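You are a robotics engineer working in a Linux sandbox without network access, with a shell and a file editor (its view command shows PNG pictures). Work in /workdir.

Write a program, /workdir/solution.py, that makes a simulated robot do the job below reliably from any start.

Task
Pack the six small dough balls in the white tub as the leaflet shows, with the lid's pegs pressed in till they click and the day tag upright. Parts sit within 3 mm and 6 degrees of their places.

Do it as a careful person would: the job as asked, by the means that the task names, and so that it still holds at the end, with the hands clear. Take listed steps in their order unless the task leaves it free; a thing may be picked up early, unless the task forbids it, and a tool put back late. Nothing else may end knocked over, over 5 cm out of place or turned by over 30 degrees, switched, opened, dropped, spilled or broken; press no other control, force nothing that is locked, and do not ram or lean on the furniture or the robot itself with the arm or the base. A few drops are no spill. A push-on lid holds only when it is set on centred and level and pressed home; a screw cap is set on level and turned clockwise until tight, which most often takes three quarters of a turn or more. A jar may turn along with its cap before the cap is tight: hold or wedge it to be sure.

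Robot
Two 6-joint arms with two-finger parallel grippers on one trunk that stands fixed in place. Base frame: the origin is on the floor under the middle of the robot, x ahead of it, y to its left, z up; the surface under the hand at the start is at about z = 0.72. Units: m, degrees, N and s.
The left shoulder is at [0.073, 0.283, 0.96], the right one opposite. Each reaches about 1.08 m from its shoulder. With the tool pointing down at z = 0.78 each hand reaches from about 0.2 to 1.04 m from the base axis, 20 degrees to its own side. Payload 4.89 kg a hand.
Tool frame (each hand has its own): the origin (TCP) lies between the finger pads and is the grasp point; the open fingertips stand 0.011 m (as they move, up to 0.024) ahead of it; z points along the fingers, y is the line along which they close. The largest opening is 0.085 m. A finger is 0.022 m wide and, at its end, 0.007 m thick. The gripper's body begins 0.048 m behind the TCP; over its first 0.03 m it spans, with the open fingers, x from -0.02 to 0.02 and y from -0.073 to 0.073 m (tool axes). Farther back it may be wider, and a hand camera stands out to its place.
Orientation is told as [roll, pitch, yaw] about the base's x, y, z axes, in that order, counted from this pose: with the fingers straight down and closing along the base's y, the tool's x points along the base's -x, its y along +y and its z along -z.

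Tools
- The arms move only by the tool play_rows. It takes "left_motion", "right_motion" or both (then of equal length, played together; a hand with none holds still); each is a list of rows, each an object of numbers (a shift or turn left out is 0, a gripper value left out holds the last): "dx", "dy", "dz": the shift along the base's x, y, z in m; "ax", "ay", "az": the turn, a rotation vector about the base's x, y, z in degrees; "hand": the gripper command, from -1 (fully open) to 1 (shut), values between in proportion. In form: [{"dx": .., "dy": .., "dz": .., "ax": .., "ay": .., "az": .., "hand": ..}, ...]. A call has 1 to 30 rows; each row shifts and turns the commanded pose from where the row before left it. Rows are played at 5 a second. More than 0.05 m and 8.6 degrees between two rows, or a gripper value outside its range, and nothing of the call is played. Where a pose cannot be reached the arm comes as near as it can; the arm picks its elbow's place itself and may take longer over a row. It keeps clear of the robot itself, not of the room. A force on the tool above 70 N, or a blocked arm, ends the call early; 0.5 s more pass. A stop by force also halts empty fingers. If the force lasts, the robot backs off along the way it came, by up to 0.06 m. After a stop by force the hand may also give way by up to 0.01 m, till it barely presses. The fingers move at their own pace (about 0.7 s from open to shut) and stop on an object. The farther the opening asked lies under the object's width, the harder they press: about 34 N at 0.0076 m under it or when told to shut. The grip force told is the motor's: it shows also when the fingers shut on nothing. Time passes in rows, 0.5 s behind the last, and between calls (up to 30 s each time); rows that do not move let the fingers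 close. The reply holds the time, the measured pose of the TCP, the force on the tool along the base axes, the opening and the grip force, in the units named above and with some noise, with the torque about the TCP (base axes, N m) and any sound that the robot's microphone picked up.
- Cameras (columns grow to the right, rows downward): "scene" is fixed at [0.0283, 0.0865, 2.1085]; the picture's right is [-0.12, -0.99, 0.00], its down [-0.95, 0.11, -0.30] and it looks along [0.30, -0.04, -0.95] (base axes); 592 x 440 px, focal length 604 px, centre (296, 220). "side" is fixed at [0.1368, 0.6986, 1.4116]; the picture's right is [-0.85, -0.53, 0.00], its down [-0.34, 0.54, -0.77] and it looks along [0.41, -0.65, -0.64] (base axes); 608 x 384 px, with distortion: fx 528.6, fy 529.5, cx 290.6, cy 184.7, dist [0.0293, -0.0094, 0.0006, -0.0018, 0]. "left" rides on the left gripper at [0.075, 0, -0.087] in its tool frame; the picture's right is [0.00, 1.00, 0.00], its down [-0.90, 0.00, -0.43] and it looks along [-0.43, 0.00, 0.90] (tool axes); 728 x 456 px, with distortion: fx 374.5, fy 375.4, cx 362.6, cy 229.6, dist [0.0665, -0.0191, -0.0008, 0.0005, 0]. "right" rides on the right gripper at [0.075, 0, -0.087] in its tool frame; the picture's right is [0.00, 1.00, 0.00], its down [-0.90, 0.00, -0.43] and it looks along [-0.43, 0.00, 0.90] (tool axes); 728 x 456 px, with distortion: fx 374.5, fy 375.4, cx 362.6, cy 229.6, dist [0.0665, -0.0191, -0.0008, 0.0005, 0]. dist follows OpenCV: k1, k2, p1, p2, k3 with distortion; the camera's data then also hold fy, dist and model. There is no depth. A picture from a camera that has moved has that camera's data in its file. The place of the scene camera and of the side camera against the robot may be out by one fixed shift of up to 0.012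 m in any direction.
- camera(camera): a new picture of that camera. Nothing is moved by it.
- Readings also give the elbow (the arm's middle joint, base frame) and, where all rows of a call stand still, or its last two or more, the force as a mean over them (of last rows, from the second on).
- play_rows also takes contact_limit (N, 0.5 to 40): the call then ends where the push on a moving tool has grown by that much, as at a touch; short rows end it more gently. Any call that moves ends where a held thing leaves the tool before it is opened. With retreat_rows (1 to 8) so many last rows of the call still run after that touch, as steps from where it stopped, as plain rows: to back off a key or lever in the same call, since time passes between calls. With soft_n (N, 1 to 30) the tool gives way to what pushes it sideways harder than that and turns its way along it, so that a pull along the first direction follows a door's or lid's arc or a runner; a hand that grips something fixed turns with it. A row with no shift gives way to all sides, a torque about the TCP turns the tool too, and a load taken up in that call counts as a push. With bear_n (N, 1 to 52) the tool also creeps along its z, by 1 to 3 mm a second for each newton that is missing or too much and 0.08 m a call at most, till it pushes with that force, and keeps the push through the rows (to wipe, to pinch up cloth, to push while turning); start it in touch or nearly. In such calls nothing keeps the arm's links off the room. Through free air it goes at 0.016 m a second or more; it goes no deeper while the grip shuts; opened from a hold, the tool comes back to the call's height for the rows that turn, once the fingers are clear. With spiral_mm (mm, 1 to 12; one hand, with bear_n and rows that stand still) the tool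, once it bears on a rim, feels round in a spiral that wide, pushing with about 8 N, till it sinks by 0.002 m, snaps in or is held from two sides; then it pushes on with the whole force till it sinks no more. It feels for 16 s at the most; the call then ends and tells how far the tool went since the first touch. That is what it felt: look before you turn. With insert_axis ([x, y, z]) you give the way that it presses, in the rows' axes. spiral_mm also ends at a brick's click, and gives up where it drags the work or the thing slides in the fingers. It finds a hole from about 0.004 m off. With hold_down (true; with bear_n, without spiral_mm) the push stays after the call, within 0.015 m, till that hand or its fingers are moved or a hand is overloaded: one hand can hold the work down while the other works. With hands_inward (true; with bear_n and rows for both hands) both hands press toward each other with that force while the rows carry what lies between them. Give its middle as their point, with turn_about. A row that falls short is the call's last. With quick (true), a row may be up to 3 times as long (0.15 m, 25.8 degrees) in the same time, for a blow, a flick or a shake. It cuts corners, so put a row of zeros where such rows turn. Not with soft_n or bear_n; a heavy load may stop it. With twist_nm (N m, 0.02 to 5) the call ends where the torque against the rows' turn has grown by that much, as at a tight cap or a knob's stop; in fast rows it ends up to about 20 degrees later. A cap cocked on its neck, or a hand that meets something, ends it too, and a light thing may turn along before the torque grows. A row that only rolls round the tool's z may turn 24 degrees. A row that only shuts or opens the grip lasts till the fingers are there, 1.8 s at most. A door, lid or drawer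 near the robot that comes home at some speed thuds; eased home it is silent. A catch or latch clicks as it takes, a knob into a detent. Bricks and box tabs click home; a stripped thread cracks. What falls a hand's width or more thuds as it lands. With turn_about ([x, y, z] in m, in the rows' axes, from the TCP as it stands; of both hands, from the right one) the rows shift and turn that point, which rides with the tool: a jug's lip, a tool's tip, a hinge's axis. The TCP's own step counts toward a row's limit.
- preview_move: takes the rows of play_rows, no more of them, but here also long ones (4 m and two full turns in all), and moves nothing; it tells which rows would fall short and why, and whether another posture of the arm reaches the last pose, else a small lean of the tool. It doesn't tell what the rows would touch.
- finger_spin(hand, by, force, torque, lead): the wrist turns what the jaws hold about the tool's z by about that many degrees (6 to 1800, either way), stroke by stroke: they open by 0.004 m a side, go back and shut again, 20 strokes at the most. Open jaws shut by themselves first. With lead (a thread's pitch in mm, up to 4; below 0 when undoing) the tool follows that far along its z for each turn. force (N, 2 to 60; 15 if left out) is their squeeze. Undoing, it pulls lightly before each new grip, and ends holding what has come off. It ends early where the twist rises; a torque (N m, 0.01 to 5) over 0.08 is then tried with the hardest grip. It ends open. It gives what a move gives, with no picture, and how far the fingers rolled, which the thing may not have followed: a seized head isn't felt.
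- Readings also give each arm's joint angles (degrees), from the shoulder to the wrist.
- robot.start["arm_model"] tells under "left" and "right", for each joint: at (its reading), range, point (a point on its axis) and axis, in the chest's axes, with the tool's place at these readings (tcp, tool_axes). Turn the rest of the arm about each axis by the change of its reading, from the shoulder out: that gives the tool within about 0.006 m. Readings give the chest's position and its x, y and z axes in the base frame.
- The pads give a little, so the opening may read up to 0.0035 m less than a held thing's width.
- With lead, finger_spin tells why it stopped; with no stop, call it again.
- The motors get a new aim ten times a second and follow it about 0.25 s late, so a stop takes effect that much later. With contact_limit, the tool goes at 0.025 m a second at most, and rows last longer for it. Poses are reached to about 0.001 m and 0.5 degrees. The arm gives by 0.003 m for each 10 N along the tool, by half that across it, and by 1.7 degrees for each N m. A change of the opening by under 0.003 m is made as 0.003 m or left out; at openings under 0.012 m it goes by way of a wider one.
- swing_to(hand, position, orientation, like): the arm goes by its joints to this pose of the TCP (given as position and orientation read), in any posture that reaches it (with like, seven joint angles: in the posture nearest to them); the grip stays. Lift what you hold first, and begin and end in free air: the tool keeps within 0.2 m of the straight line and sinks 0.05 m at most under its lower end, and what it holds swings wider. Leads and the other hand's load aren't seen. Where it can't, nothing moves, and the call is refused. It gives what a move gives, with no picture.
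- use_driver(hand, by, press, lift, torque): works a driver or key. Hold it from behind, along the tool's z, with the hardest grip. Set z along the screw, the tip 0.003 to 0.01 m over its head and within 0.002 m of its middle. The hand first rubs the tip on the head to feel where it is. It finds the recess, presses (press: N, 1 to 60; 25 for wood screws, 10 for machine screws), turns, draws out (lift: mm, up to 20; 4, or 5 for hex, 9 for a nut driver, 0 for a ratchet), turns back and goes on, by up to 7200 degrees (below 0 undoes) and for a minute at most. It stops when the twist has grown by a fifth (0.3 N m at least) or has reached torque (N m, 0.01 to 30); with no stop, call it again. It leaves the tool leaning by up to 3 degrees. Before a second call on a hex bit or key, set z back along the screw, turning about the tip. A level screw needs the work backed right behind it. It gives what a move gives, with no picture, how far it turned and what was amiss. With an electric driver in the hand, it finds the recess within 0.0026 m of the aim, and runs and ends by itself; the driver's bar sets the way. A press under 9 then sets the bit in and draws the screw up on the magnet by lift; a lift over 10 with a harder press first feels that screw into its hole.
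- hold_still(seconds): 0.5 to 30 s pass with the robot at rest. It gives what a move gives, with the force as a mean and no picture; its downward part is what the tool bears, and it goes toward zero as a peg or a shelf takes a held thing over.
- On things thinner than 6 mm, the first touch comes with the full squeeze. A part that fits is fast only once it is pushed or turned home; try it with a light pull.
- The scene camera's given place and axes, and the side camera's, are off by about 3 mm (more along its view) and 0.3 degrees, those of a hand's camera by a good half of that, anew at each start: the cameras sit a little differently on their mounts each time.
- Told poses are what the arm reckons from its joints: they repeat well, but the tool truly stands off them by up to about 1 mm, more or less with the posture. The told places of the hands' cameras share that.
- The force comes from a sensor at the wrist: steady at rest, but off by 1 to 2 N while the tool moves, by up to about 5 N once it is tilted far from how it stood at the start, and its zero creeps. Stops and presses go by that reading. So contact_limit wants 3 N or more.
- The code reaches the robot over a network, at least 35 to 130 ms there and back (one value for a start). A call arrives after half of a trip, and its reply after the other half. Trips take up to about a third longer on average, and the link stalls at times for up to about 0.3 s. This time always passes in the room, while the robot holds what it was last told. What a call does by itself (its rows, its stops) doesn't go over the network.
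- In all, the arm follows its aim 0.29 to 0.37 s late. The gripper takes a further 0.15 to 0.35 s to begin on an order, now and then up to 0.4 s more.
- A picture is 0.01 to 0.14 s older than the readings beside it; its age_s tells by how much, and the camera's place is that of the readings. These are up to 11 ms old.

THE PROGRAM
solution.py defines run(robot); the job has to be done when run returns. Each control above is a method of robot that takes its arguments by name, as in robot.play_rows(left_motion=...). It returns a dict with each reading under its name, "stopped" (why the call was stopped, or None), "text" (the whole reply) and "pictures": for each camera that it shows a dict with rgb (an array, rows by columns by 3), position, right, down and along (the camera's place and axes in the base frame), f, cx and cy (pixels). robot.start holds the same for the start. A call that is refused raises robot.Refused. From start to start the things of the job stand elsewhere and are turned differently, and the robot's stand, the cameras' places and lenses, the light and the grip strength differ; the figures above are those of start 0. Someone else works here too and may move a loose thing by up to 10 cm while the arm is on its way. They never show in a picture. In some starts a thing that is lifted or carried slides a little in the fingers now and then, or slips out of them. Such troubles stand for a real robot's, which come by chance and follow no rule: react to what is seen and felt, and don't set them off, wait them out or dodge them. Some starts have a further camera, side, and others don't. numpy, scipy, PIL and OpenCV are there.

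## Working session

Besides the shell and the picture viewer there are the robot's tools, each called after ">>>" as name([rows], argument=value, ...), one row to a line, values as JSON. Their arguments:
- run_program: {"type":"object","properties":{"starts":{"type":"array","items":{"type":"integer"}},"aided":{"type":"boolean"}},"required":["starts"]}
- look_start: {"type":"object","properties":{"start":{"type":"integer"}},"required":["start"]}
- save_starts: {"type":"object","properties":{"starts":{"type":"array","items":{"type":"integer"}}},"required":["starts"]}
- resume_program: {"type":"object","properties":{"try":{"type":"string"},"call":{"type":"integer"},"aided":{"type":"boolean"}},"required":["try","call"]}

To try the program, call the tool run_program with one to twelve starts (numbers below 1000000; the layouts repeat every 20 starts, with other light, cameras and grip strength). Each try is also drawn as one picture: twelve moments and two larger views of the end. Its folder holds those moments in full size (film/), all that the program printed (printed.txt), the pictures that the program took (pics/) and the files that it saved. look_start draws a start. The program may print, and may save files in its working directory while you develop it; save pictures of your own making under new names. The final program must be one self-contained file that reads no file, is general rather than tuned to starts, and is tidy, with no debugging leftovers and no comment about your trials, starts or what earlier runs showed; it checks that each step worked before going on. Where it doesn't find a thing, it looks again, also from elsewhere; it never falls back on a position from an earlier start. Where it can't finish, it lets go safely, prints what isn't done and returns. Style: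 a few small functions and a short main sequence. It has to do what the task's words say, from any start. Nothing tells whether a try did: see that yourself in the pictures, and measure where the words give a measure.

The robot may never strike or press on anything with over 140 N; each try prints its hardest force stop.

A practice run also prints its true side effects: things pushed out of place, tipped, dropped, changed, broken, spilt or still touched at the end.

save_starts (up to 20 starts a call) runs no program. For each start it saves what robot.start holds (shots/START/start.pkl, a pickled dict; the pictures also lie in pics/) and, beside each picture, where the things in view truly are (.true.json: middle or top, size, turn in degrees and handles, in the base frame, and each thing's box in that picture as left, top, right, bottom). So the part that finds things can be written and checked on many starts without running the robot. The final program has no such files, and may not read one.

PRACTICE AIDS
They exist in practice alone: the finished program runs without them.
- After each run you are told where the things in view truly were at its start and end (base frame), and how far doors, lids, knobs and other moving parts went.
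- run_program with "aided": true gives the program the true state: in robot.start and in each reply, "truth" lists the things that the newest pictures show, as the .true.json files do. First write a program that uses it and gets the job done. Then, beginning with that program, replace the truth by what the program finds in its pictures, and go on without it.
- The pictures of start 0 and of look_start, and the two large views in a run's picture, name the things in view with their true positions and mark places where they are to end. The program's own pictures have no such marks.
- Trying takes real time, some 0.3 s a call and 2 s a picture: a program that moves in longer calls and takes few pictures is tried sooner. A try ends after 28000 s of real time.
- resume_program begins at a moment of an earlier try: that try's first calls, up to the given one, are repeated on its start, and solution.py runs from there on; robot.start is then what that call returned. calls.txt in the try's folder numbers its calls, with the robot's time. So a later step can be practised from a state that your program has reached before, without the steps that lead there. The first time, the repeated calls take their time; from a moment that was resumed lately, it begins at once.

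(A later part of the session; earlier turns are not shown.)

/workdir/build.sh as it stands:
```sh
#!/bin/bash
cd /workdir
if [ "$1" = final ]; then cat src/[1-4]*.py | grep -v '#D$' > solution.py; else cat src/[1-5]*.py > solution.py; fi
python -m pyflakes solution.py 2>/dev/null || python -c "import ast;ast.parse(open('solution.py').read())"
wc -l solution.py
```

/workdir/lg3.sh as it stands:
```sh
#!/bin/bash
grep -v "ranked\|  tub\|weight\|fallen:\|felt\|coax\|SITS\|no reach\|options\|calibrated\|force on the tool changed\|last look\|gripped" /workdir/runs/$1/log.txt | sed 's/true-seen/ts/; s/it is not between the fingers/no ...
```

>>> run_program(starts=[415,416,417,418,419,420,421,422], aided=false)

```text
start 415: the program ran to its end; ended at 517 s after 335 calls; force stops 0; side effects: none; picture: runs/049_start415/film.png
truly, at the start (base frame, m): white dough tub middle [0.521, 0.04, 0.746], turned -91.0 degrees; long divider middle [0.39, 0.051, 0.743], turned -98.0 degrees; short divider middle [0.354, 0.056, 0.743], turned -98.0 degrees; short divider middle [0.318, 0.061, 0.743], turned -98.0 degrees; small dough ball middle [0.37, 0.355, 0.741], turned 93.0 degrees; small dough ball middle [0.375, 0.275, 0.741], turned 143.0 degrees; small dough ball middle [0.45, 0.36, 0.741], turned -167.0 degrees; small dough ball middle [0.455, 0.28, 0.741], turned -117.0 degrees; small dough ball middle [0.53, 0.365, 0.741], turned -67.0 degrees; small dough ball middle [0.534, 0.285, 0.741], turned -17.0 degrees; blue tub lid middle [0.481, -0.205, 0.736], turned -6.0 degrees; yellow day tag middle [0.279, -0.259, 0.748], turned -98.0 degrees; red locking peg middle [0.292, -0.162, 0.741], turned 82.0 degrees; red locking peg middle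 [0.286, -0.205, 0.741], turned 82.0 degrees; oiled steel tray middle [0.452, 0.32, 0.724], turned -87.0 degrees; leaflet middle [0.748, 0.115, 0.841], turned -90.0 degrees
truly, at the end (base frame, m): white dough tub middle [0.521, 0.04, 0.746], turned -91.0 degrees; long divider middle [0.39, 0.051, 0.743], turned -98.0 degrees; short divider middle [0.354, 0.056, 0.743], turned -98.0 degrees; short divider middle [0.318, 0.061, 0.743], turned -98.0 degrees; small dough ball middle [0.37, 0.355, 0.741], turned 93.0 degrees; small dough ball middle [0.375, 0.275, 0.741], turned 143.0 degrees; small dough ball middle [0.45, 0.36, 0.741], turned -167.0 degrees; small dough ball middle [0.455, 0.28, 0.741], turned -117.0 degrees; small dough ball middle [0.53, 0.365, 0.741], turned -67.0 degrees; small dough ball middle [0.534, 0.285, 0.741], turned -17.0 degrees; blue tub lid middle [0.531, 0.039, 0.781], turned 89.0 degrees; yellow day tag middle [0.442, 0.04, 0.753], turned -92.0 degrees; red locking peg middle [0.532, 0.163, 0.775], turned 119.0 degrees; red locking peg middle [0.528, -0.085, 0.775], turned 120.0 degrees; brown takeaway box left back ear middle [0.417, -0.589, 0.721], turned to 0.0 degrees (shut 90.0, open 0.0); brown takeaway box left side middle [0.417, -0.697, 0.721], turned to 0.0 degrees (shut 90.0, open 0.0)
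truly, parts that move: brown takeaway box left back ear turns from 90 (shut) to 0 (open) degrees: 0 at the start, 0 to 0 on the way, 0 at the end; brown takeaway box left side turns from 90 (shut) to 0 (open) degrees: 0 at the start, 0 to 0 on the way, 0 at the end; brown takeaway box lid flap turns from 90 (shut) to 0 (open) degrees: 0 at the start, 0 to 0 on the way, 0 at the end; brown takeaway box left lid wing turns from 90 (shut) to 0 (open) degrees: 0 at the start, 0 to 0 on the way, 0 at the end
peg: it is not between the fingers; looking again
peg: it is not between the fingers; looking again
day tag: it is not between the fingers; looking again
The tub is packed.

start 416: the program ran to its end; ended at 491 s after 316 calls; force stops 0; side effects: none; picture: runs/049_start416/film.png
truly, at the start (base frame, m): white dough tub middle [0.593, 0.001, 0.746], turned -92.0 degrees; long divider middle [0.456, 0.002, 0.743], turned -89.0 degrees; short divider middle [0.42, 0.001, 0.743], turned -89.0 degrees; short divider middle [0.384, 0.0, 0.743], turned -89.0 degrees; small dough ball middle [0.469, 0.288, 0.741], turned 97.0 degrees; small dough ball middle [0.478, 0.208, 0.741], turned 147.0 degrees; small dough ball middle [0.548, 0.297, 0.741], turned -163.0 degrees; small dough ball middle [0.557, 0.218, 0.741], turned -113.0 degrees; small dough ball middle [0.628, 0.306, 0.741], turned -63.0 degrees; small dough ball middle [0.637, 0.227, 0.741], turned -13.0 degrees; blue tub lid middle [0.612, -0.243, 0.736], turned 4.0 degrees; yellow day tag middle [0.402, -0.265, 0.748], turned -106.0 degrees; red locking peg middle [0.429, -0.171, 0.741], turned 74.0 degrees; red locking peg middle [0.417, -0.213, 0.741], turned 74.0 degrees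; oiled steel tray middle [0.553, 0.257, 0.724], turned -83.0 degrees; peg holder middle [0.414, -0.224, 0.729], turned -106.0 degrees
truly, at the end (base frame, m): white dough tub middle [0.594, 0.0, 0.746], turned -92.0 degrees; long divider middle [0.456, 0.002, 0.743], turned -89.0 degrees; short divider middle [0.42, 0.001, 0.743], turned -89.0 degrees; short divider middle [0.384, 0.0, 0.743], turned -89.0 degrees; small dough ball middle [0.469, 0.288, 0.741], turned 97.0 degrees; small dough ball middle [0.478, 0.208, 0.741], turned 147.0 degrees; small dough ball middle [0.548, 0.297, 0.741], turned -163.0 degrees; small dough ball middle [0.557, 0.218, 0.741], turned -113.0 degrees; small dough ball middle [0.628, 0.306, 0.741], turned -63.0 degrees; small dough ball middle [0.637, 0.227, 0.741], turned -13.0 degrees; blue tub lid middle [0.603, 0.0, 0.781], turned 88.0 degrees; yellow day tag middle [0.514, 0.002, 0.753], turned -92.0 degrees; red locking peg middle [0.607, 0.124, 0.775], turned 58.0 degrees; red locking peg middle [0.599, -0.124, 0.776], turned 78.0 degrees; brown takeaway box left back ear middle [0.517, -0.589, 0.721], turned to 0.0 degrees (shut 90.0, open 0.0); brown takeaway box left side middle [0.517, -0.697, 0.721], turned to 0.0 degrees (shut 90.0, open 0.0)
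truly, parts that move: brown takeaway box left back ear turns from 90 (shut) to 0 (open) degrees: 0 at the start, 0 to 0 on the way, 0 at the end; brown takeaway box left side turns from 90 (shut) to 0 (open) degrees: 0 at the start, 0 to 0 on the way, 0 at the end; brown takeaway box lid flap turns from 90 (shut) to 0 (open) degrees: 0 at the start, 0 to 0 on the way, 0 at the end; brown takeaway box lid turns from 90 (shut) to 0 (open) degrees: 0 at the start, 0 to 0 on the way, 0 at the end; brown takeaway box left lid wing turns from 90 (shut) to 0 (open) degrees: 0 at the start, 0 to 0 on the way, 0 at the end
lid: it is not between the fingers; looking again
peg: it is not between the fingers; looking again
day tag: it is not between the fingers; looking again
The tub is packed.

start 417: the program ran to its end; ended at 444 s after 277 calls; force stops 0; side effects: none; picture: runs/049_start417/film.png
truly, at the start (base frame, m): white dough tub middle [0.534, 0.04, 0.746], turned -89.0 degrees; long divider middle [0.373, 0.041, 0.743], turned -82.0 degrees; short divider middle [0.338, 0.036, 0.743], turned -82.0 degrees; short divider middle [0.302, 0.031, 0.743], turned -82.0 degrees; small dough ball middle [0.352, 0.422, 0.741], turned 66.0 degrees; small dough ball middle [0.32, 0.348, 0.741], turned 116.0 degrees; small dough ball middle [0.425, 0.39, 0.741], turned 166.0 degrees; small dough ball middle [0.393, 0.316, 0.741], turned -144.0 degrees; small dough ball middle [0.499, 0.358, 0.741], turned -94.0 degrees; small dough ball middle [0.467, 0.284, 0.741], turned -44.0 degrees; blue tub lid middle [0.495, -0.19, 0.736], turned 0.0 degrees; yellow day tag middle [0.307, -0.219, 0.748], turned -81.0 degrees; red locking peg middle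 [0.292, -0.123, 0.741], turned 99.0 degrees; red locking peg middle [0.298, -0.166, 0.741], turned 99.0 degrees; leaflet middle [0.787, 0.013, 0.841], turned -85.0 degrees; oiled steel tray middle [0.409, 0.353, 0.724], turned -114.0 degrees
truly, at the end (base frame, m): white dough tub middle [0.535, 0.038, 0.746], turned -88.0 degrees; long divider middle [0.373, 0.041, 0.743], turned -82.0 degrees; short divider middle [0.338, 0.036, 0.743], turned -82.0 degrees; short divider middle [0.302, 0.031, 0.743], turned -82.0 degrees; small dough ball middle [0.352, 0.422, 0.741], turned 66.0 degrees; small dough ball middle [0.32, 0.348, 0.741], turned 116.0 degrees; small dough ball middle [0.425, 0.39, 0.741], turned 166.0 degrees; small dough ball middle [0.393, 0.316, 0.741], turned -144.0 degrees; small dough ball middle [0.499, 0.358, 0.741], turned -94.0 degrees; small dough ball middle [0.467, 0.284, 0.741], turned -44.0 degrees; blue tub lid middle [0.545, 0.039, 0.781], turned 92.0 degrees; yellow day tag middle [0.457, 0.036, 0.753], turned -89.0 degrees; red locking peg middle [0.541, 0.163, 0.775], turned 66.0 degrees; red locking peg middle [0.548, -0.085, 0.775], turned 68.0 degrees; brown takeaway box left side middle [0.417, -0.647, 0.721], turned to 0.0 degrees (shut 90.0, open 0.0); brown takeaway box left back ear middle [0.417, -0.539, 0.721], turned to 0.0 degrees (shut 90.0, open 0.0)
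truly, parts that move: brown takeaway box left back ear turns from 90 (shut) to 0 (open) degrees: 0 at the start, 0 to 0 on the way, 0 at the end; brown takeaway box back wall turns from 90 (shut) to 0 (open) degrees: -0 at the start, -0 to -0 on the way, -0 at the end; brown takeaway box lid flap turns from 90 (shut) to 0 (open) degrees: 0 at the start, 0 to 0 on the way, 0 at the end; brown takeaway box lid turns from 90 (shut) to 0 (open) degrees: 0 at the start, 0 to 0 on the way, 0 at the end; brown takeaway box left lid wing turns from 90 (shut) to 0 (open) degrees: 0 at the start, 0 to 0 on the way, 0 at the end; brown takeaway box left side turns from 90 (shut) to 0 (open) degrees: 0 at the start, 0 to 0 on the way, 0 at the end
peg: it is not between the fingers; looking again
day tag: it is not between the fingers; looking again
The tub is packed.

start 418: the program ran to its end; ended at 594 s after 367 calls; force stops 0; side effects: none; picture: runs/049_start418/film.png
truly, at the start (base frame, m): white dough tub middle [0.666, -0.089, 0.746], turned -90.0 degrees; long divider middle [0.516, -0.129, 0.743], turned -95.0 degrees; short divider middle [0.48, -0.125, 0.743], turned -95.0 degrees; short divider middle [0.444, -0.122, 0.743], turned -95.0 degrees; small dough ball middle [0.568, 0.274, 0.741], turned 62.0 degrees; small dough ball middle [0.53, 0.203, 0.741], turned 112.0 degrees; small dough ball middle [0.638, 0.236, 0.741], turned 162.0 degrees; small dough ball middle [0.6, 0.165, 0.741], turned -148.0 degrees; small dough ball middle [0.709, 0.198, 0.741], turned -98.0 degrees; small dough ball middle [0.671, 0.128, 0.741], turned -48.0 degrees; blue tub lid middle [0.669, -0.341, 0.736], turned 5.0 degrees; yellow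 day tag middle [0.448, -0.357, 0.748], turned -90.0 degrees; red locking peg middle [0.447, -0.26, 0.741], turned 90.0 degrees; red locking peg middle [0.447, -0.303, 0.741], turned 90.0 degrees; oiled steel tray middle [0.619, 0.201, 0.724], turned -118.0 degrees; divider rack middle [0.48, -0.125, 0.729], turned -95.0 degrees
truly, at the end (base frame, m): white dough tub middle [0.666, -0.089, 0.746], turned -90.0 degrees; long divider middle [0.516, -0.129, 0.743], turned -95.0 degrees; short divider middle [0.48, -0.125, 0.743], turned -95.0 degrees; short divider middle [0.444, -0.122, 0.743], turned -95.0 degrees; small dough ball middle [0.568, 0.274, 0.741], turned 62.0 degrees; small dough ball middle [0.53, 0.203, 0.741], turned 112.0 degrees; small dough ball middle [0.638, 0.236, 0.741], turned 162.0 degrees; small dough ball middle [0.6, 0.165, 0.741], turned -148.0 degrees; small dough ball middle [0.709, 0.198, 0.741], turned -98.0 degrees; small dough ball middle [0.671, 0.128, 0.741], turned -48.0 degrees; blue tub lid middle [0.676, -0.09, 0.781], turned 90.0 degrees; yellow day tag middle [0.587, -0.089, 0.753], turned 90.0 degrees; red locking peg middle [0.676, 0.035, 0.775], turned 91.0 degrees; red locking peg middle [0.675, -0.213, 0.775], turned 103.0 degrees; brown takeaway box left lid wing middle [0.578, -0.582, 0.721], turned to 0.0 degrees (shut 90.0, open 0.0); brown takeaway box left back ear middle [0.567, -0.689, 0.721], turned to 0.0 degrees (shut 90.0, open 0.0)
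truly, parts that move: brown takeaway box left lid wing turns from 90 (shut) to 0 (open) degrees: 0 at the start, 0 to 0 on the way, 0 at the end; brown takeaway box left back ear turns from 90 (shut) to 0 (open) degrees: 0 at the start, 0 to 0 on the way, 0 at the end; brown takeaway box lid flap turns from 90 (shut) to 0 (open) degrees: 0 at the start, 0 to 0 on the way, 0 at the end; brown takeaway box lid turns from 90 (shut) to 0 (open) degrees: 0 at the start, 0 to 0 on the way, 0 at the end; brown takeaway box right lid wing turns from 90 (shut) to 0 (open) degrees: 0 at the start, 0 to 0 on the way, 0 at the end
lid: it is not between the fingers; looking again
peg: it is not between the fingers; looking again
day tag: it is not between the fingers; looking again
The tub is packed.

start 419: the program ran to its end; ended at 562 s after 356 calls; force stops 0; side effects: none; picture: runs/049_start419/film.png
truly, at the start (base frame, m): white dough tub middle [0.64, 0.056, 0.746], turned -93.0 degrees; long divider middle [0.467, 0.026, 0.743], turned -75.0 degrees; short divider middle [0.432, 0.017, 0.743], turned -75.0 degrees; short divider middle [0.398, 0.008, 0.743], turned -75.0 degrees; small dough ball middle [0.444, 0.354, 0.741], turned 89.0 degrees; small dough ball middle [0.442, 0.274, 0.741], turned 139.0 degrees; small dough ball middle [0.524, 0.353, 0.741], turned -171.0 degrees; small dough ball middle [0.522, 0.273, 0.741], turned -121.0 degrees; small dough ball middle [0.604, 0.351, 0.741], turned -71.0 degrees; small dough ball middle [0.602, 0.271, 0.741], turned -21.0 degrees; blue tub lid middle [0.593, -0.18, 0.736], turned 2.0 degrees; yellow day tag middle [0.411, -0.219, 0.748], turned -95.0 degrees; red locking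 peg middle [0.419, -0.122, 0.741], turned 85.0 degrees; red locking peg middle [0.415, -0.165, 0.741], turned 85.0 degrees; oiled steel tray middle [0.523, 0.313, 0.724], turned -91.0 degrees; peg holder middle [0.414, -0.177, 0.729], turned -95.0 degrees
truly, at the end (base frame, m): white dough tub middle [0.64, 0.056, 0.746], turned -93.0 degrees; long divider middle [0.467, 0.026, 0.743], turned -75.0 degrees; short divider middle [0.432, 0.017, 0.743], turned -75.0 degrees; short divider middle [0.398, 0.008, 0.743], turned -75.0 degrees; small dough ball middle [0.444, 0.354, 0.741], turned 89.0 degrees; small dough ball middle [0.442, 0.274, 0.741], turned 139.0 degrees; small dough ball middle [0.524, 0.353, 0.741], turned -171.0 degrees; small dough ball middle [0.522, 0.273, 0.741], turned -121.0 degrees; small dough ball middle [0.604, 0.351, 0.741], turned -71.0 degrees; small dough ball middle [0.602, 0.271, 0.741], turned -21.0 degrees; blue tub lid middle [0.649, 0.055, 0.781], turned 87.0 degrees; yellow day tag middle [0.561, 0.06, 0.753], turned -93.0 degrees; red locking peg middle [0.642, -0.068, 0.775], turned -25.0 degrees; red locking peg middle [0.656, 0.18, 0.775], turned 40.0 degrees; brown takeaway box left side middle [0.517, -0.647, 0.721], turned to 0.0 degrees (shut 90.0, open 0.0); brown takeaway box left back ear middle [0.517, -0.539, 0.721], turned to 0.0 degrees (shut 90.0, open 0.0)
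truly, parts that move: brown takeaway box left side turns from 90 (shut) to 0 (open) degrees: 0 at the start, 0 to 0 on the way, 0 at the end; brown takeaway box left back ear turns from 90 (shut) to 0 (open) degrees: 0 at the start, 0 to 0 on the way, 0 at the end; brown takeaway box lid flap turns from 90 (shut) to 0 (open) degrees: 0 at the start, 0 to 0 on the way, 0 at the end; brown takeaway box right lid wing turns from 90 (shut) to 0 (open) degrees: 0 at the start, 0 to 0 on the way, 0 at the end; brown takeaway box left lid wing turns from 90 (shut) to 0 (open) degrees: 0 at the start, 0 to 0 on the way, 0 at the end
peg: it is not between the fingers; looking again
peg: it is not between the fingers; looking again
day tag: it is not between the fingers; looking again
The tub is packed.

start 420: the program ran to its end; ended at 452 s after 299 calls; force stops 0; side effects: none; picture: runs/049_start420/film.png
truly, at the start (base frame, m): white dough tub middle [0.534, -0.037, 0.746], turned -93.0 degrees; long divider middle [0.393, -0.035, 0.743], turned -91.0 degrees; short divider middle [0.357, -0.034, 0.743], turned -91.0 degrees; short divider middle [0.321, -0.034, 0.743], turned -91.0 degrees; small dough ball middle [0.374, 0.264, 0.741], turned 86.0 degrees; small dough ball middle [0.369, 0.184, 0.741], turned 136.0 degrees; small dough ball middle [0.454, 0.258, 0.741], turned -174.0 degrees; small dough ball middle [0.449, 0.178, 0.741], turned -124.0 degrees; small dough ball middle [0.534, 0.253, 0.741], turned -74.0 degrees; small dough ball middle [0.528, 0.173, 0.741], turned -24.0 degrees; blue tub lid middle [0.48, -0.286, 0.736], turned -2.0 degrees; yellow day tag middle [0.286, -0.299, 0.748], turned -86.0 degrees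; red locking peg middle [0.279, -0.202, 0.741], turned 94.0 degrees; red locking peg middle [0.282, -0.245, 0.741], turned 94.0 degrees; leaflet middle [0.783, -0.092, 0.841], turned -87.0 degrees; brown takeaway box lid flap middle [0.54, -0.437, 0.721], turned to 0.0 degrees (shut 90.0, open 0.0)
truly, at the end (base frame, m): white dough tub middle [0.534, -0.037, 0.746], turned -93.0 degrees; long divider middle [0.393, -0.035, 0.743], turned -91.0 degrees; short divider middle [0.357, -0.034, 0.743], turned -91.0 degrees; short divider middle [0.321, -0.034, 0.743], turned -91.0 degrees; small dough ball middle [0.374, 0.264, 0.741], turned 86.0 degrees; small dough ball middle [0.369, 0.184, 0.741], turned 136.0 degrees; small dough ball middle [0.454, 0.258, 0.741], turned -174.0 degrees; small dough ball middle [0.449, 0.178, 0.741], turned -124.0 degrees; small dough ball middle [0.534, 0.253, 0.741], turned -74.0 degrees; small dough ball middle [0.528, 0.173, 0.741], turned -24.0 degrees; blue tub lid middle [0.543, -0.039, 0.781], turned 87.0 degrees; yellow day tag middle [0.455, -0.034, 0.753], turned -93.0 degrees; red locking peg middle [0.55, 0.086, 0.775], turned 77.0 degrees; red locking peg middle [0.536, -0.162, 0.775], turned -165.0 degrees; brown takeaway box left back ear middle [0.417, -0.639, 0.721], turned to 0.0 degrees (shut 90.0, open 0.0); brown takeaway box left lid wing middle [0.428, -0.532, 0.721], turned to 0.0 degrees (shut 90.0, open 0.0)
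truly, parts that move: brown takeaway box lid flap turns from 90 (shut) to 0 (open) degrees: 0 at the start, 0 to 0 on the way, 0 at the end; brown takeaway box left back ear turns from 90 (shut) to 0 (open) degrees: 0 at the start, 0 to 0 on the way, 0 at the end; brown takeaway box left lid wing turns from 90 (shut) to 0 (open) degrees: 0 at the start, 0 to 0 on the way, 0 at the end
peg: it is not between the fingers; looking again
day tag: it is not between the fingers; looking again
The tub is packed.

start 421: the program ran to its end; ended at 654 s after 417 calls; force stops 0; side effects: none; picture: runs/049_start421/film.png
truly, at the start (base frame, m): white dough tub middle [0.668, -0.076, 0.746], turned -96.0 degrees; long divider middle [0.512, -0.093, 0.743], turned -81.0 degrees; short divider middle [0.476, -0.098, 0.743], turned -81.0 degrees; short divider middle [0.44, -0.104, 0.743], turned -81.0 degrees; small dough ball middle [0.504, 0.255, 0.741], turned 79.0 degrees; small dough ball middle [0.489, 0.176, 0.741], turned 129.0 degrees; small dough ball middle [0.583, 0.24, 0.741], turned 179.0 degrees; small dough ball middle [0.568, 0.162, 0.741], turned -131.0 degrees; small dough ball middle [0.661, 0.225, 0.741], turned -81.0 degrees; small dough ball middle [0.646, 0.147, 0.741], turned -31.0 degrees; blue tub lid middle [0.638, -0.32, 0.736], turned 1.0 degrees; yellow day tag middle [0.456, -0.37, 0.748], turned -89.0 degrees; red locking peg middle [0.455, -0.273, 0.741], turned 91.0 degrees; red locking peg middle [0.456, -0.316, 0.741], turned 91.0 degrees; oiled steel tray middle [0.575, 0.201, 0.724], turned -101.0 degrees; brown takeaway box lid flap middle [0.69, -0.487, 0.721], turned to 0.0 degrees (shut 90.0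, open 0.0)
truly, at the end (base frame, m): white dough tub middle [0.668, -0.076, 0.746], turned -96.0 degrees; long divider middle [0.504, -0.093, 0.743], turned -86.0 degrees; short divider middle [0.468, -0.096, 0.743], turned -86.0 degrees; short divider middle [0.432, -0.098, 0.743], turned -86.0 degrees; small dough ball middle [0.504, 0.255, 0.741], turned 79.0 degrees; small dough ball middle [0.489, 0.176, 0.741], turned 129.0 degrees; small dough ball middle [0.583, 0.24, 0.741], turned 179.0 degrees; small dough ball middle [0.568, 0.162, 0.741], turned -131.0 degrees; small dough ball middle [0.661, 0.225, 0.741], turned -81.0 degrees; small dough ball middle [0.646, 0.147, 0.741], turned -31.0 degrees; blue tub lid middle [0.677, -0.077, 0.781], turned 84.0 degrees; yellow day tag middle [0.588, -0.066, 0.753], turned 84.0 degrees; red locking peg middle [0.663, -0.2, 0.775], turned 84.0 degrees; red locking peg middle [0.69, 0.046, 0.775], turned 85.0 degrees; brown takeaway box left lid wing middle [0.578, -0.582, 0.721], turned to 0.0 degrees (shut 90.0, open 0.0); brown takeaway box left back ear middle [0.567, -0.689, 0.721], turned to 0.0 degrees (shut 90.0, open 0.0)
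truly, parts that move: brown takeaway box lid flap turns from 90 (shut) to 0 (open) degrees: 0 at the start, 0 to 0 on the way, 0 at the end; brown takeaway box left lid wing turns from 90 (shut) to 0 (open) degrees: 0 at the start, 0 to 0 on the way, 0 at the end; brown takeaway box left back ear turns from 90 (shut) to 0 (open) degrees: 0 at the start, 0 to 0 on the way, 0 at the end
peg: it is not between the fingers; looking again
day tag: it is not between the fingers; looking again
day tag: it is not where it should be; looking again
The tub is packed.

start 422: the program ran to its end; ended at 512 s after 299 calls; force stops 0; side effects: none; picture: runs/049_start422/film.png
truly, at the start (base frame, m): white dough tub middle [0.465, -0.004, 0.746], turned -86.0 degrees; long divider middle [0.332, 0.014, 0.743], turned -86.0 degrees; short divider middle [0.296, 0.012, 0.743], turned -86.0 degrees; short divider middle [0.261, 0.01, 0.743], turned -86.0 degrees; small dough ball middle [0.275, 0.29, 0.741], turned 122.0 degrees; small dough ball middle [0.317, 0.222, 0.741], turned 172.0 degrees; small dough ball middle [0.343, 0.332, 0.741], turned -138.0 degrees; small dough ball middle [0.385, 0.264, 0.741], turned -88.0 degrees; small dough ball middle [0.411, 0.374, 0.741], turned -38.0 degrees; small dough ball middle [0.453, 0.306, 0.741], turned 12.0 degrees; blue tub lid middle [0.434, -0.247, 0.736], turned -3.0 degrees; yellow day tag middle [0.239, -0.233, 0.748], turned -87.0 degrees; red locking peg middle [0.234, -0.136, 0.741], turned 93.0 degrees; red locking peg middle [0.236, -0.179, 0.741], turned 93.0 degrees; leaflet middle [0.733, 0.096, 0.841], turned -97.0 degrees; rice dough plug middle [0.575, 0.645, 0.737], turned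 90.0 degrees
truly, at the end (base frame, m): white dough tub middle [0.465, -0.004, 0.746], turned -86.0 degrees; long divider middle [0.331, 0.014, 0.743], turned -87.0 degrees; short divider middle [0.296, 0.011, 0.743], turned -87.0 degrees; short divider middle [0.26, 0.009, 0.743], turned -87.0 degrees; small dough ball middle [0.275, 0.29, 0.741], turned 122.0 degrees; small dough ball middle [0.317, 0.222, 0.741], turned 172.0 degrees; small dough ball middle [0.343, 0.332, 0.741], turned -138.0 degrees; small dough ball middle [0.385, 0.264, 0.741], turned -88.0 degrees; small dough ball middle [0.411, 0.374, 0.741], turned -38.0 degrees; small dough ball middle [0.453, 0.306, 0.741], turned 12.0 degrees; blue tub lid middle [0.474, -0.003, 0.781], turned 94.0 degrees; yellow day tag middle [0.239, -0.233, 0.748], turned -87.0 degrees; red locking peg middle [0.234, -0.136, 0.741], turned 93.0 degrees; red locking peg middle [0.334, -0.102, 0.736], turned 168.0 degrees; brown takeaway box back wall middle [0.49, -0.588, 0.721], turned to -0.0 degrees (shut 90.0, open 0.0); brown takeaway box left back ear middle [0.367, -0.589, 0.721], turned to 0.0 degrees (shut 90.0, open 0.0)
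truly, parts that move: brown takeaway box back wall turns from 90 (shut) to 0 (open) degrees: -0 at the start, -0 to -0 on the way, -0 at the end; brown takeaway box left back ear turns from 90 (shut) to 0 (open) degrees: 0 at the start, 0 to 0 on the way, 0 at the end; brown takeaway box lid flap turns from 90 (shut) to 0 (open) degrees: 0 at the start, 0 to 0 on the way, 0 at the end; brown takeaway box left lid wing turns from 90 (shut) to 0 (open) degrees: 0 at the start, 0 to 0 on the way, 0 at the end
lid: it is not between the fingers; looking again
peg: it is not between the fingers; looking again
peg: something is in the fingers' way; looking again
Stopped: the peg doesn't get to its place. Not in place: peg, peg, day tag
```

```bash
cd /workdir; cp dev/final_a.py solution.py; ./lg3.sh 049_start422 "STEP peg" 34 150
```

```text
STEP peg 195.8
 SURVEY peg [ 232. -188.]
  inspect peg [235.4 -179.5 725 0 0 0] level 1.0 
  take [6 0 45 0 30 0] 30 as [235 -180 725 45 0 0]
    ! right  ['heard: thud'] [324.2 -67.7 860.8 30.1 30.1 -0.1] [ 1.   0.8 -0.8] 25.5
PRACTICE DROP peg | since grasp 7.6 s 229 mm
FAILED not held [324 -68 861 30 30 0] 245.5 | since grasp 7.6 s 229 mm
 SURVEY peg [324. -68.]
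  inspect peg [333.1 -102 752.5 -11.1 -1.3 179.5] FREE 0.99 
  take [0 13 -11 90 -45 180] 20 as [333 -102 752 119 1 179]
FAILED something is in the fingers' way [357 -88 779 28 44 -1] 288.6 
 SURVEY peg [357. -88.]
  inspect peg [333.7 -102.3 752.5 -96.2 0 -180] FREE 1.0 
NOROOM [334 -102 752 -96 0 -180]
  inspect peg [333.9 -102.3 752.1 58.4 0 180] FREE 0.99 
NOROOM [334 -102 752 58 0 180]
  inspect peg [333 -102.2 752.3 -97 -0.4 -178.5] FREE 1.0 
NOROOM [333 -102 752 -97 0 -178]
  inspect peg [333.6 -102.1 752 85.8 -0.1 179.4] FREE 1.0 
NOROOM [334 -102 752 86 0 179]
  inspect peg [333.6 -102.5 751.9 -66.2 0 180] FREE 1.0 
NOROOM [334 -102 752 -66 0 180]
  inspect peg [333.8 -102.2 752.5 -89.6 0 180] FREE 1.0 
NOROOM [334 -102 752 -90 0 180]
  inspect peg [333.2 -102.1 752.6 -70.2 -0.7 -179] FREE 0.98 
NOROOM [333 -102 753 -70 -1 -179]
  inspect peg [333.5 -102.3 752.4 -29.6 0 180] FREE 0.99 
NOROOM [334 -102 752 -30 0 180]
  inspect peg [333.3 -102.3 751.7 -29.6 -1 -179.6] FREE 1.0 
NOROOM [333 -102 752 -30 -1 -180]
  inspect peg [333.8 -102.3 752.3 -35 0 180] FREE 1.0 
NOROOM [334 -102 752 -35 0 180]
  inspect peg [333.8 -102.4 752.3 -6.6 0 180] FREE 0.97 
NOROOM [334 -102 752 -7 0 180]
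```

View /workdir/runs/049_start422/film.png

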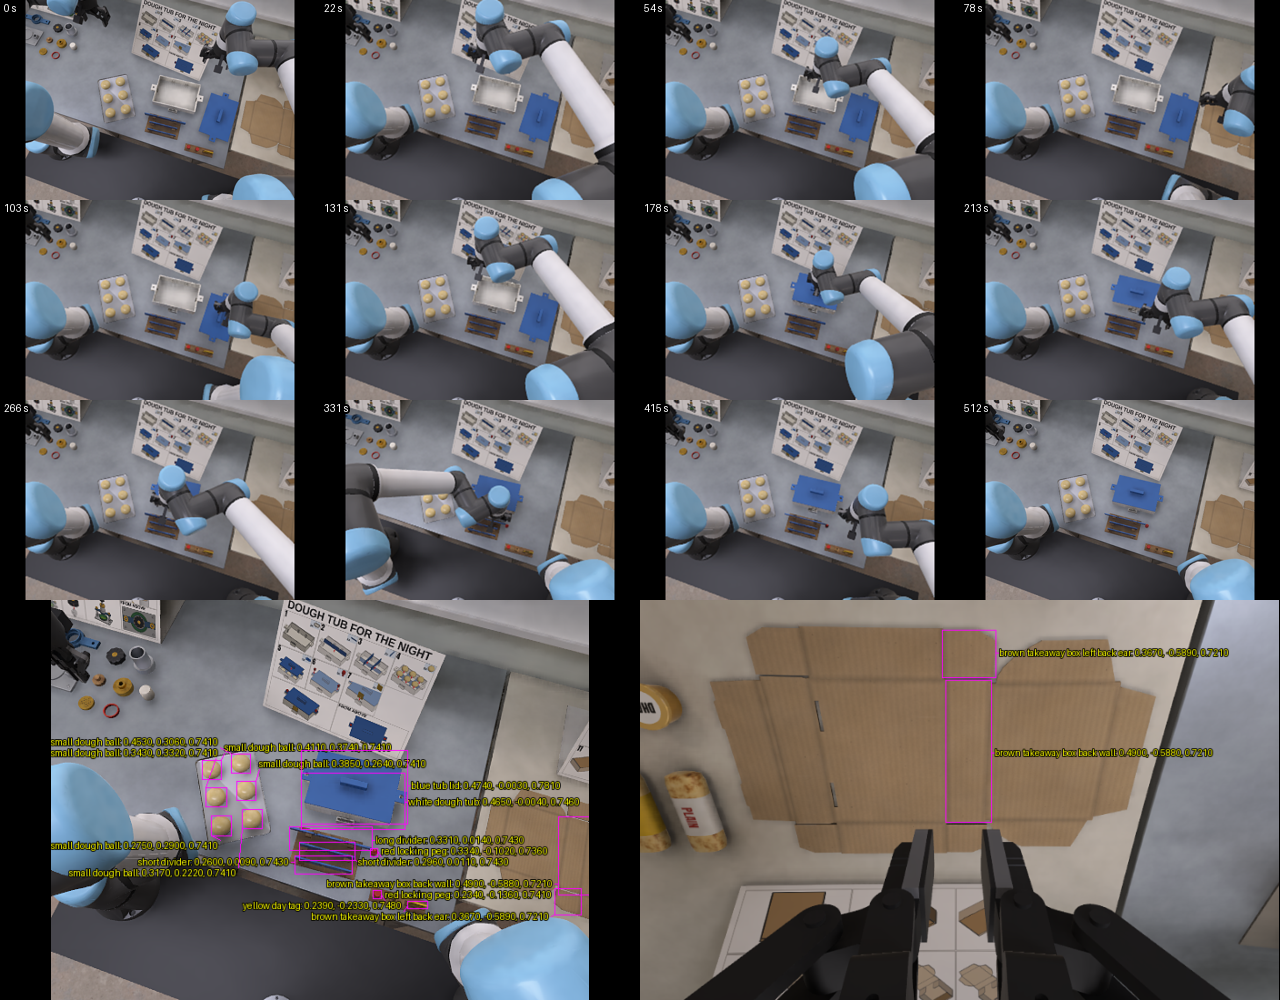

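```bash
cd /workdir && ./build.sh final && wc -l solution.py && awk 'length>120' solution.py | wc -l && cp solution.py dev/final_b.py && python -c "import ast;ast.parse(open('solution.py').read())" && grep -nE "truth|open\(|pickle|imwrite|savez|LOG|debug|TODO|trial|start [0-9]" solution.py; grep -n "print(" solution.py
```

```text
1492 solution.py
1492 solution.py
0
353:            trial = moved(T, free, by, frame)
354:            return np.concatenate([misfit(v, f, trial) for v, f in zip(views, found)] + [0.1 * by] * 50)
446:    def worth(trials, spread):
447:        turns = Rotation.from_euler("ZYX", trials[:, 3:], degrees=True).as_matrix()
448:        points = trials[:, None, :3] + body @ turns.transpose(0, 2, 1)
449:        rays = np.array([((view.T[:3, 3] - trials[:, :3])[:, None] @ turns)[:, 0] for view in views])
459:    trials = np.c_[random.choice(space, 8000), random.uniform((-90, -30, -180), (90, 30, 180), (8000, 3))]
461:        trials = trials[np.argsort(-worth(trials, spread))]
462:        niches = (trials[:, [X, Y, YAW, ROLL]] + (0, 0, 0, 45)) // (20, 20, 45, 90)
463:        best = trials[np.sort(np.unique(niches, axis=0, return_index=True)[1])[:int(count + 60 * spread)]]
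465:        trials = np.vstack([best, *(best + scale * random.normal(size=scale.shape))])
1463:            print(f"{part.shape.name}: {trouble}; looking again")
1487:        print("The tub is packed.")
1489:        print(f"Stopped: {trouble}. Not in place:", ", ".join(part.shape.name for part, _ in job.todo))
```

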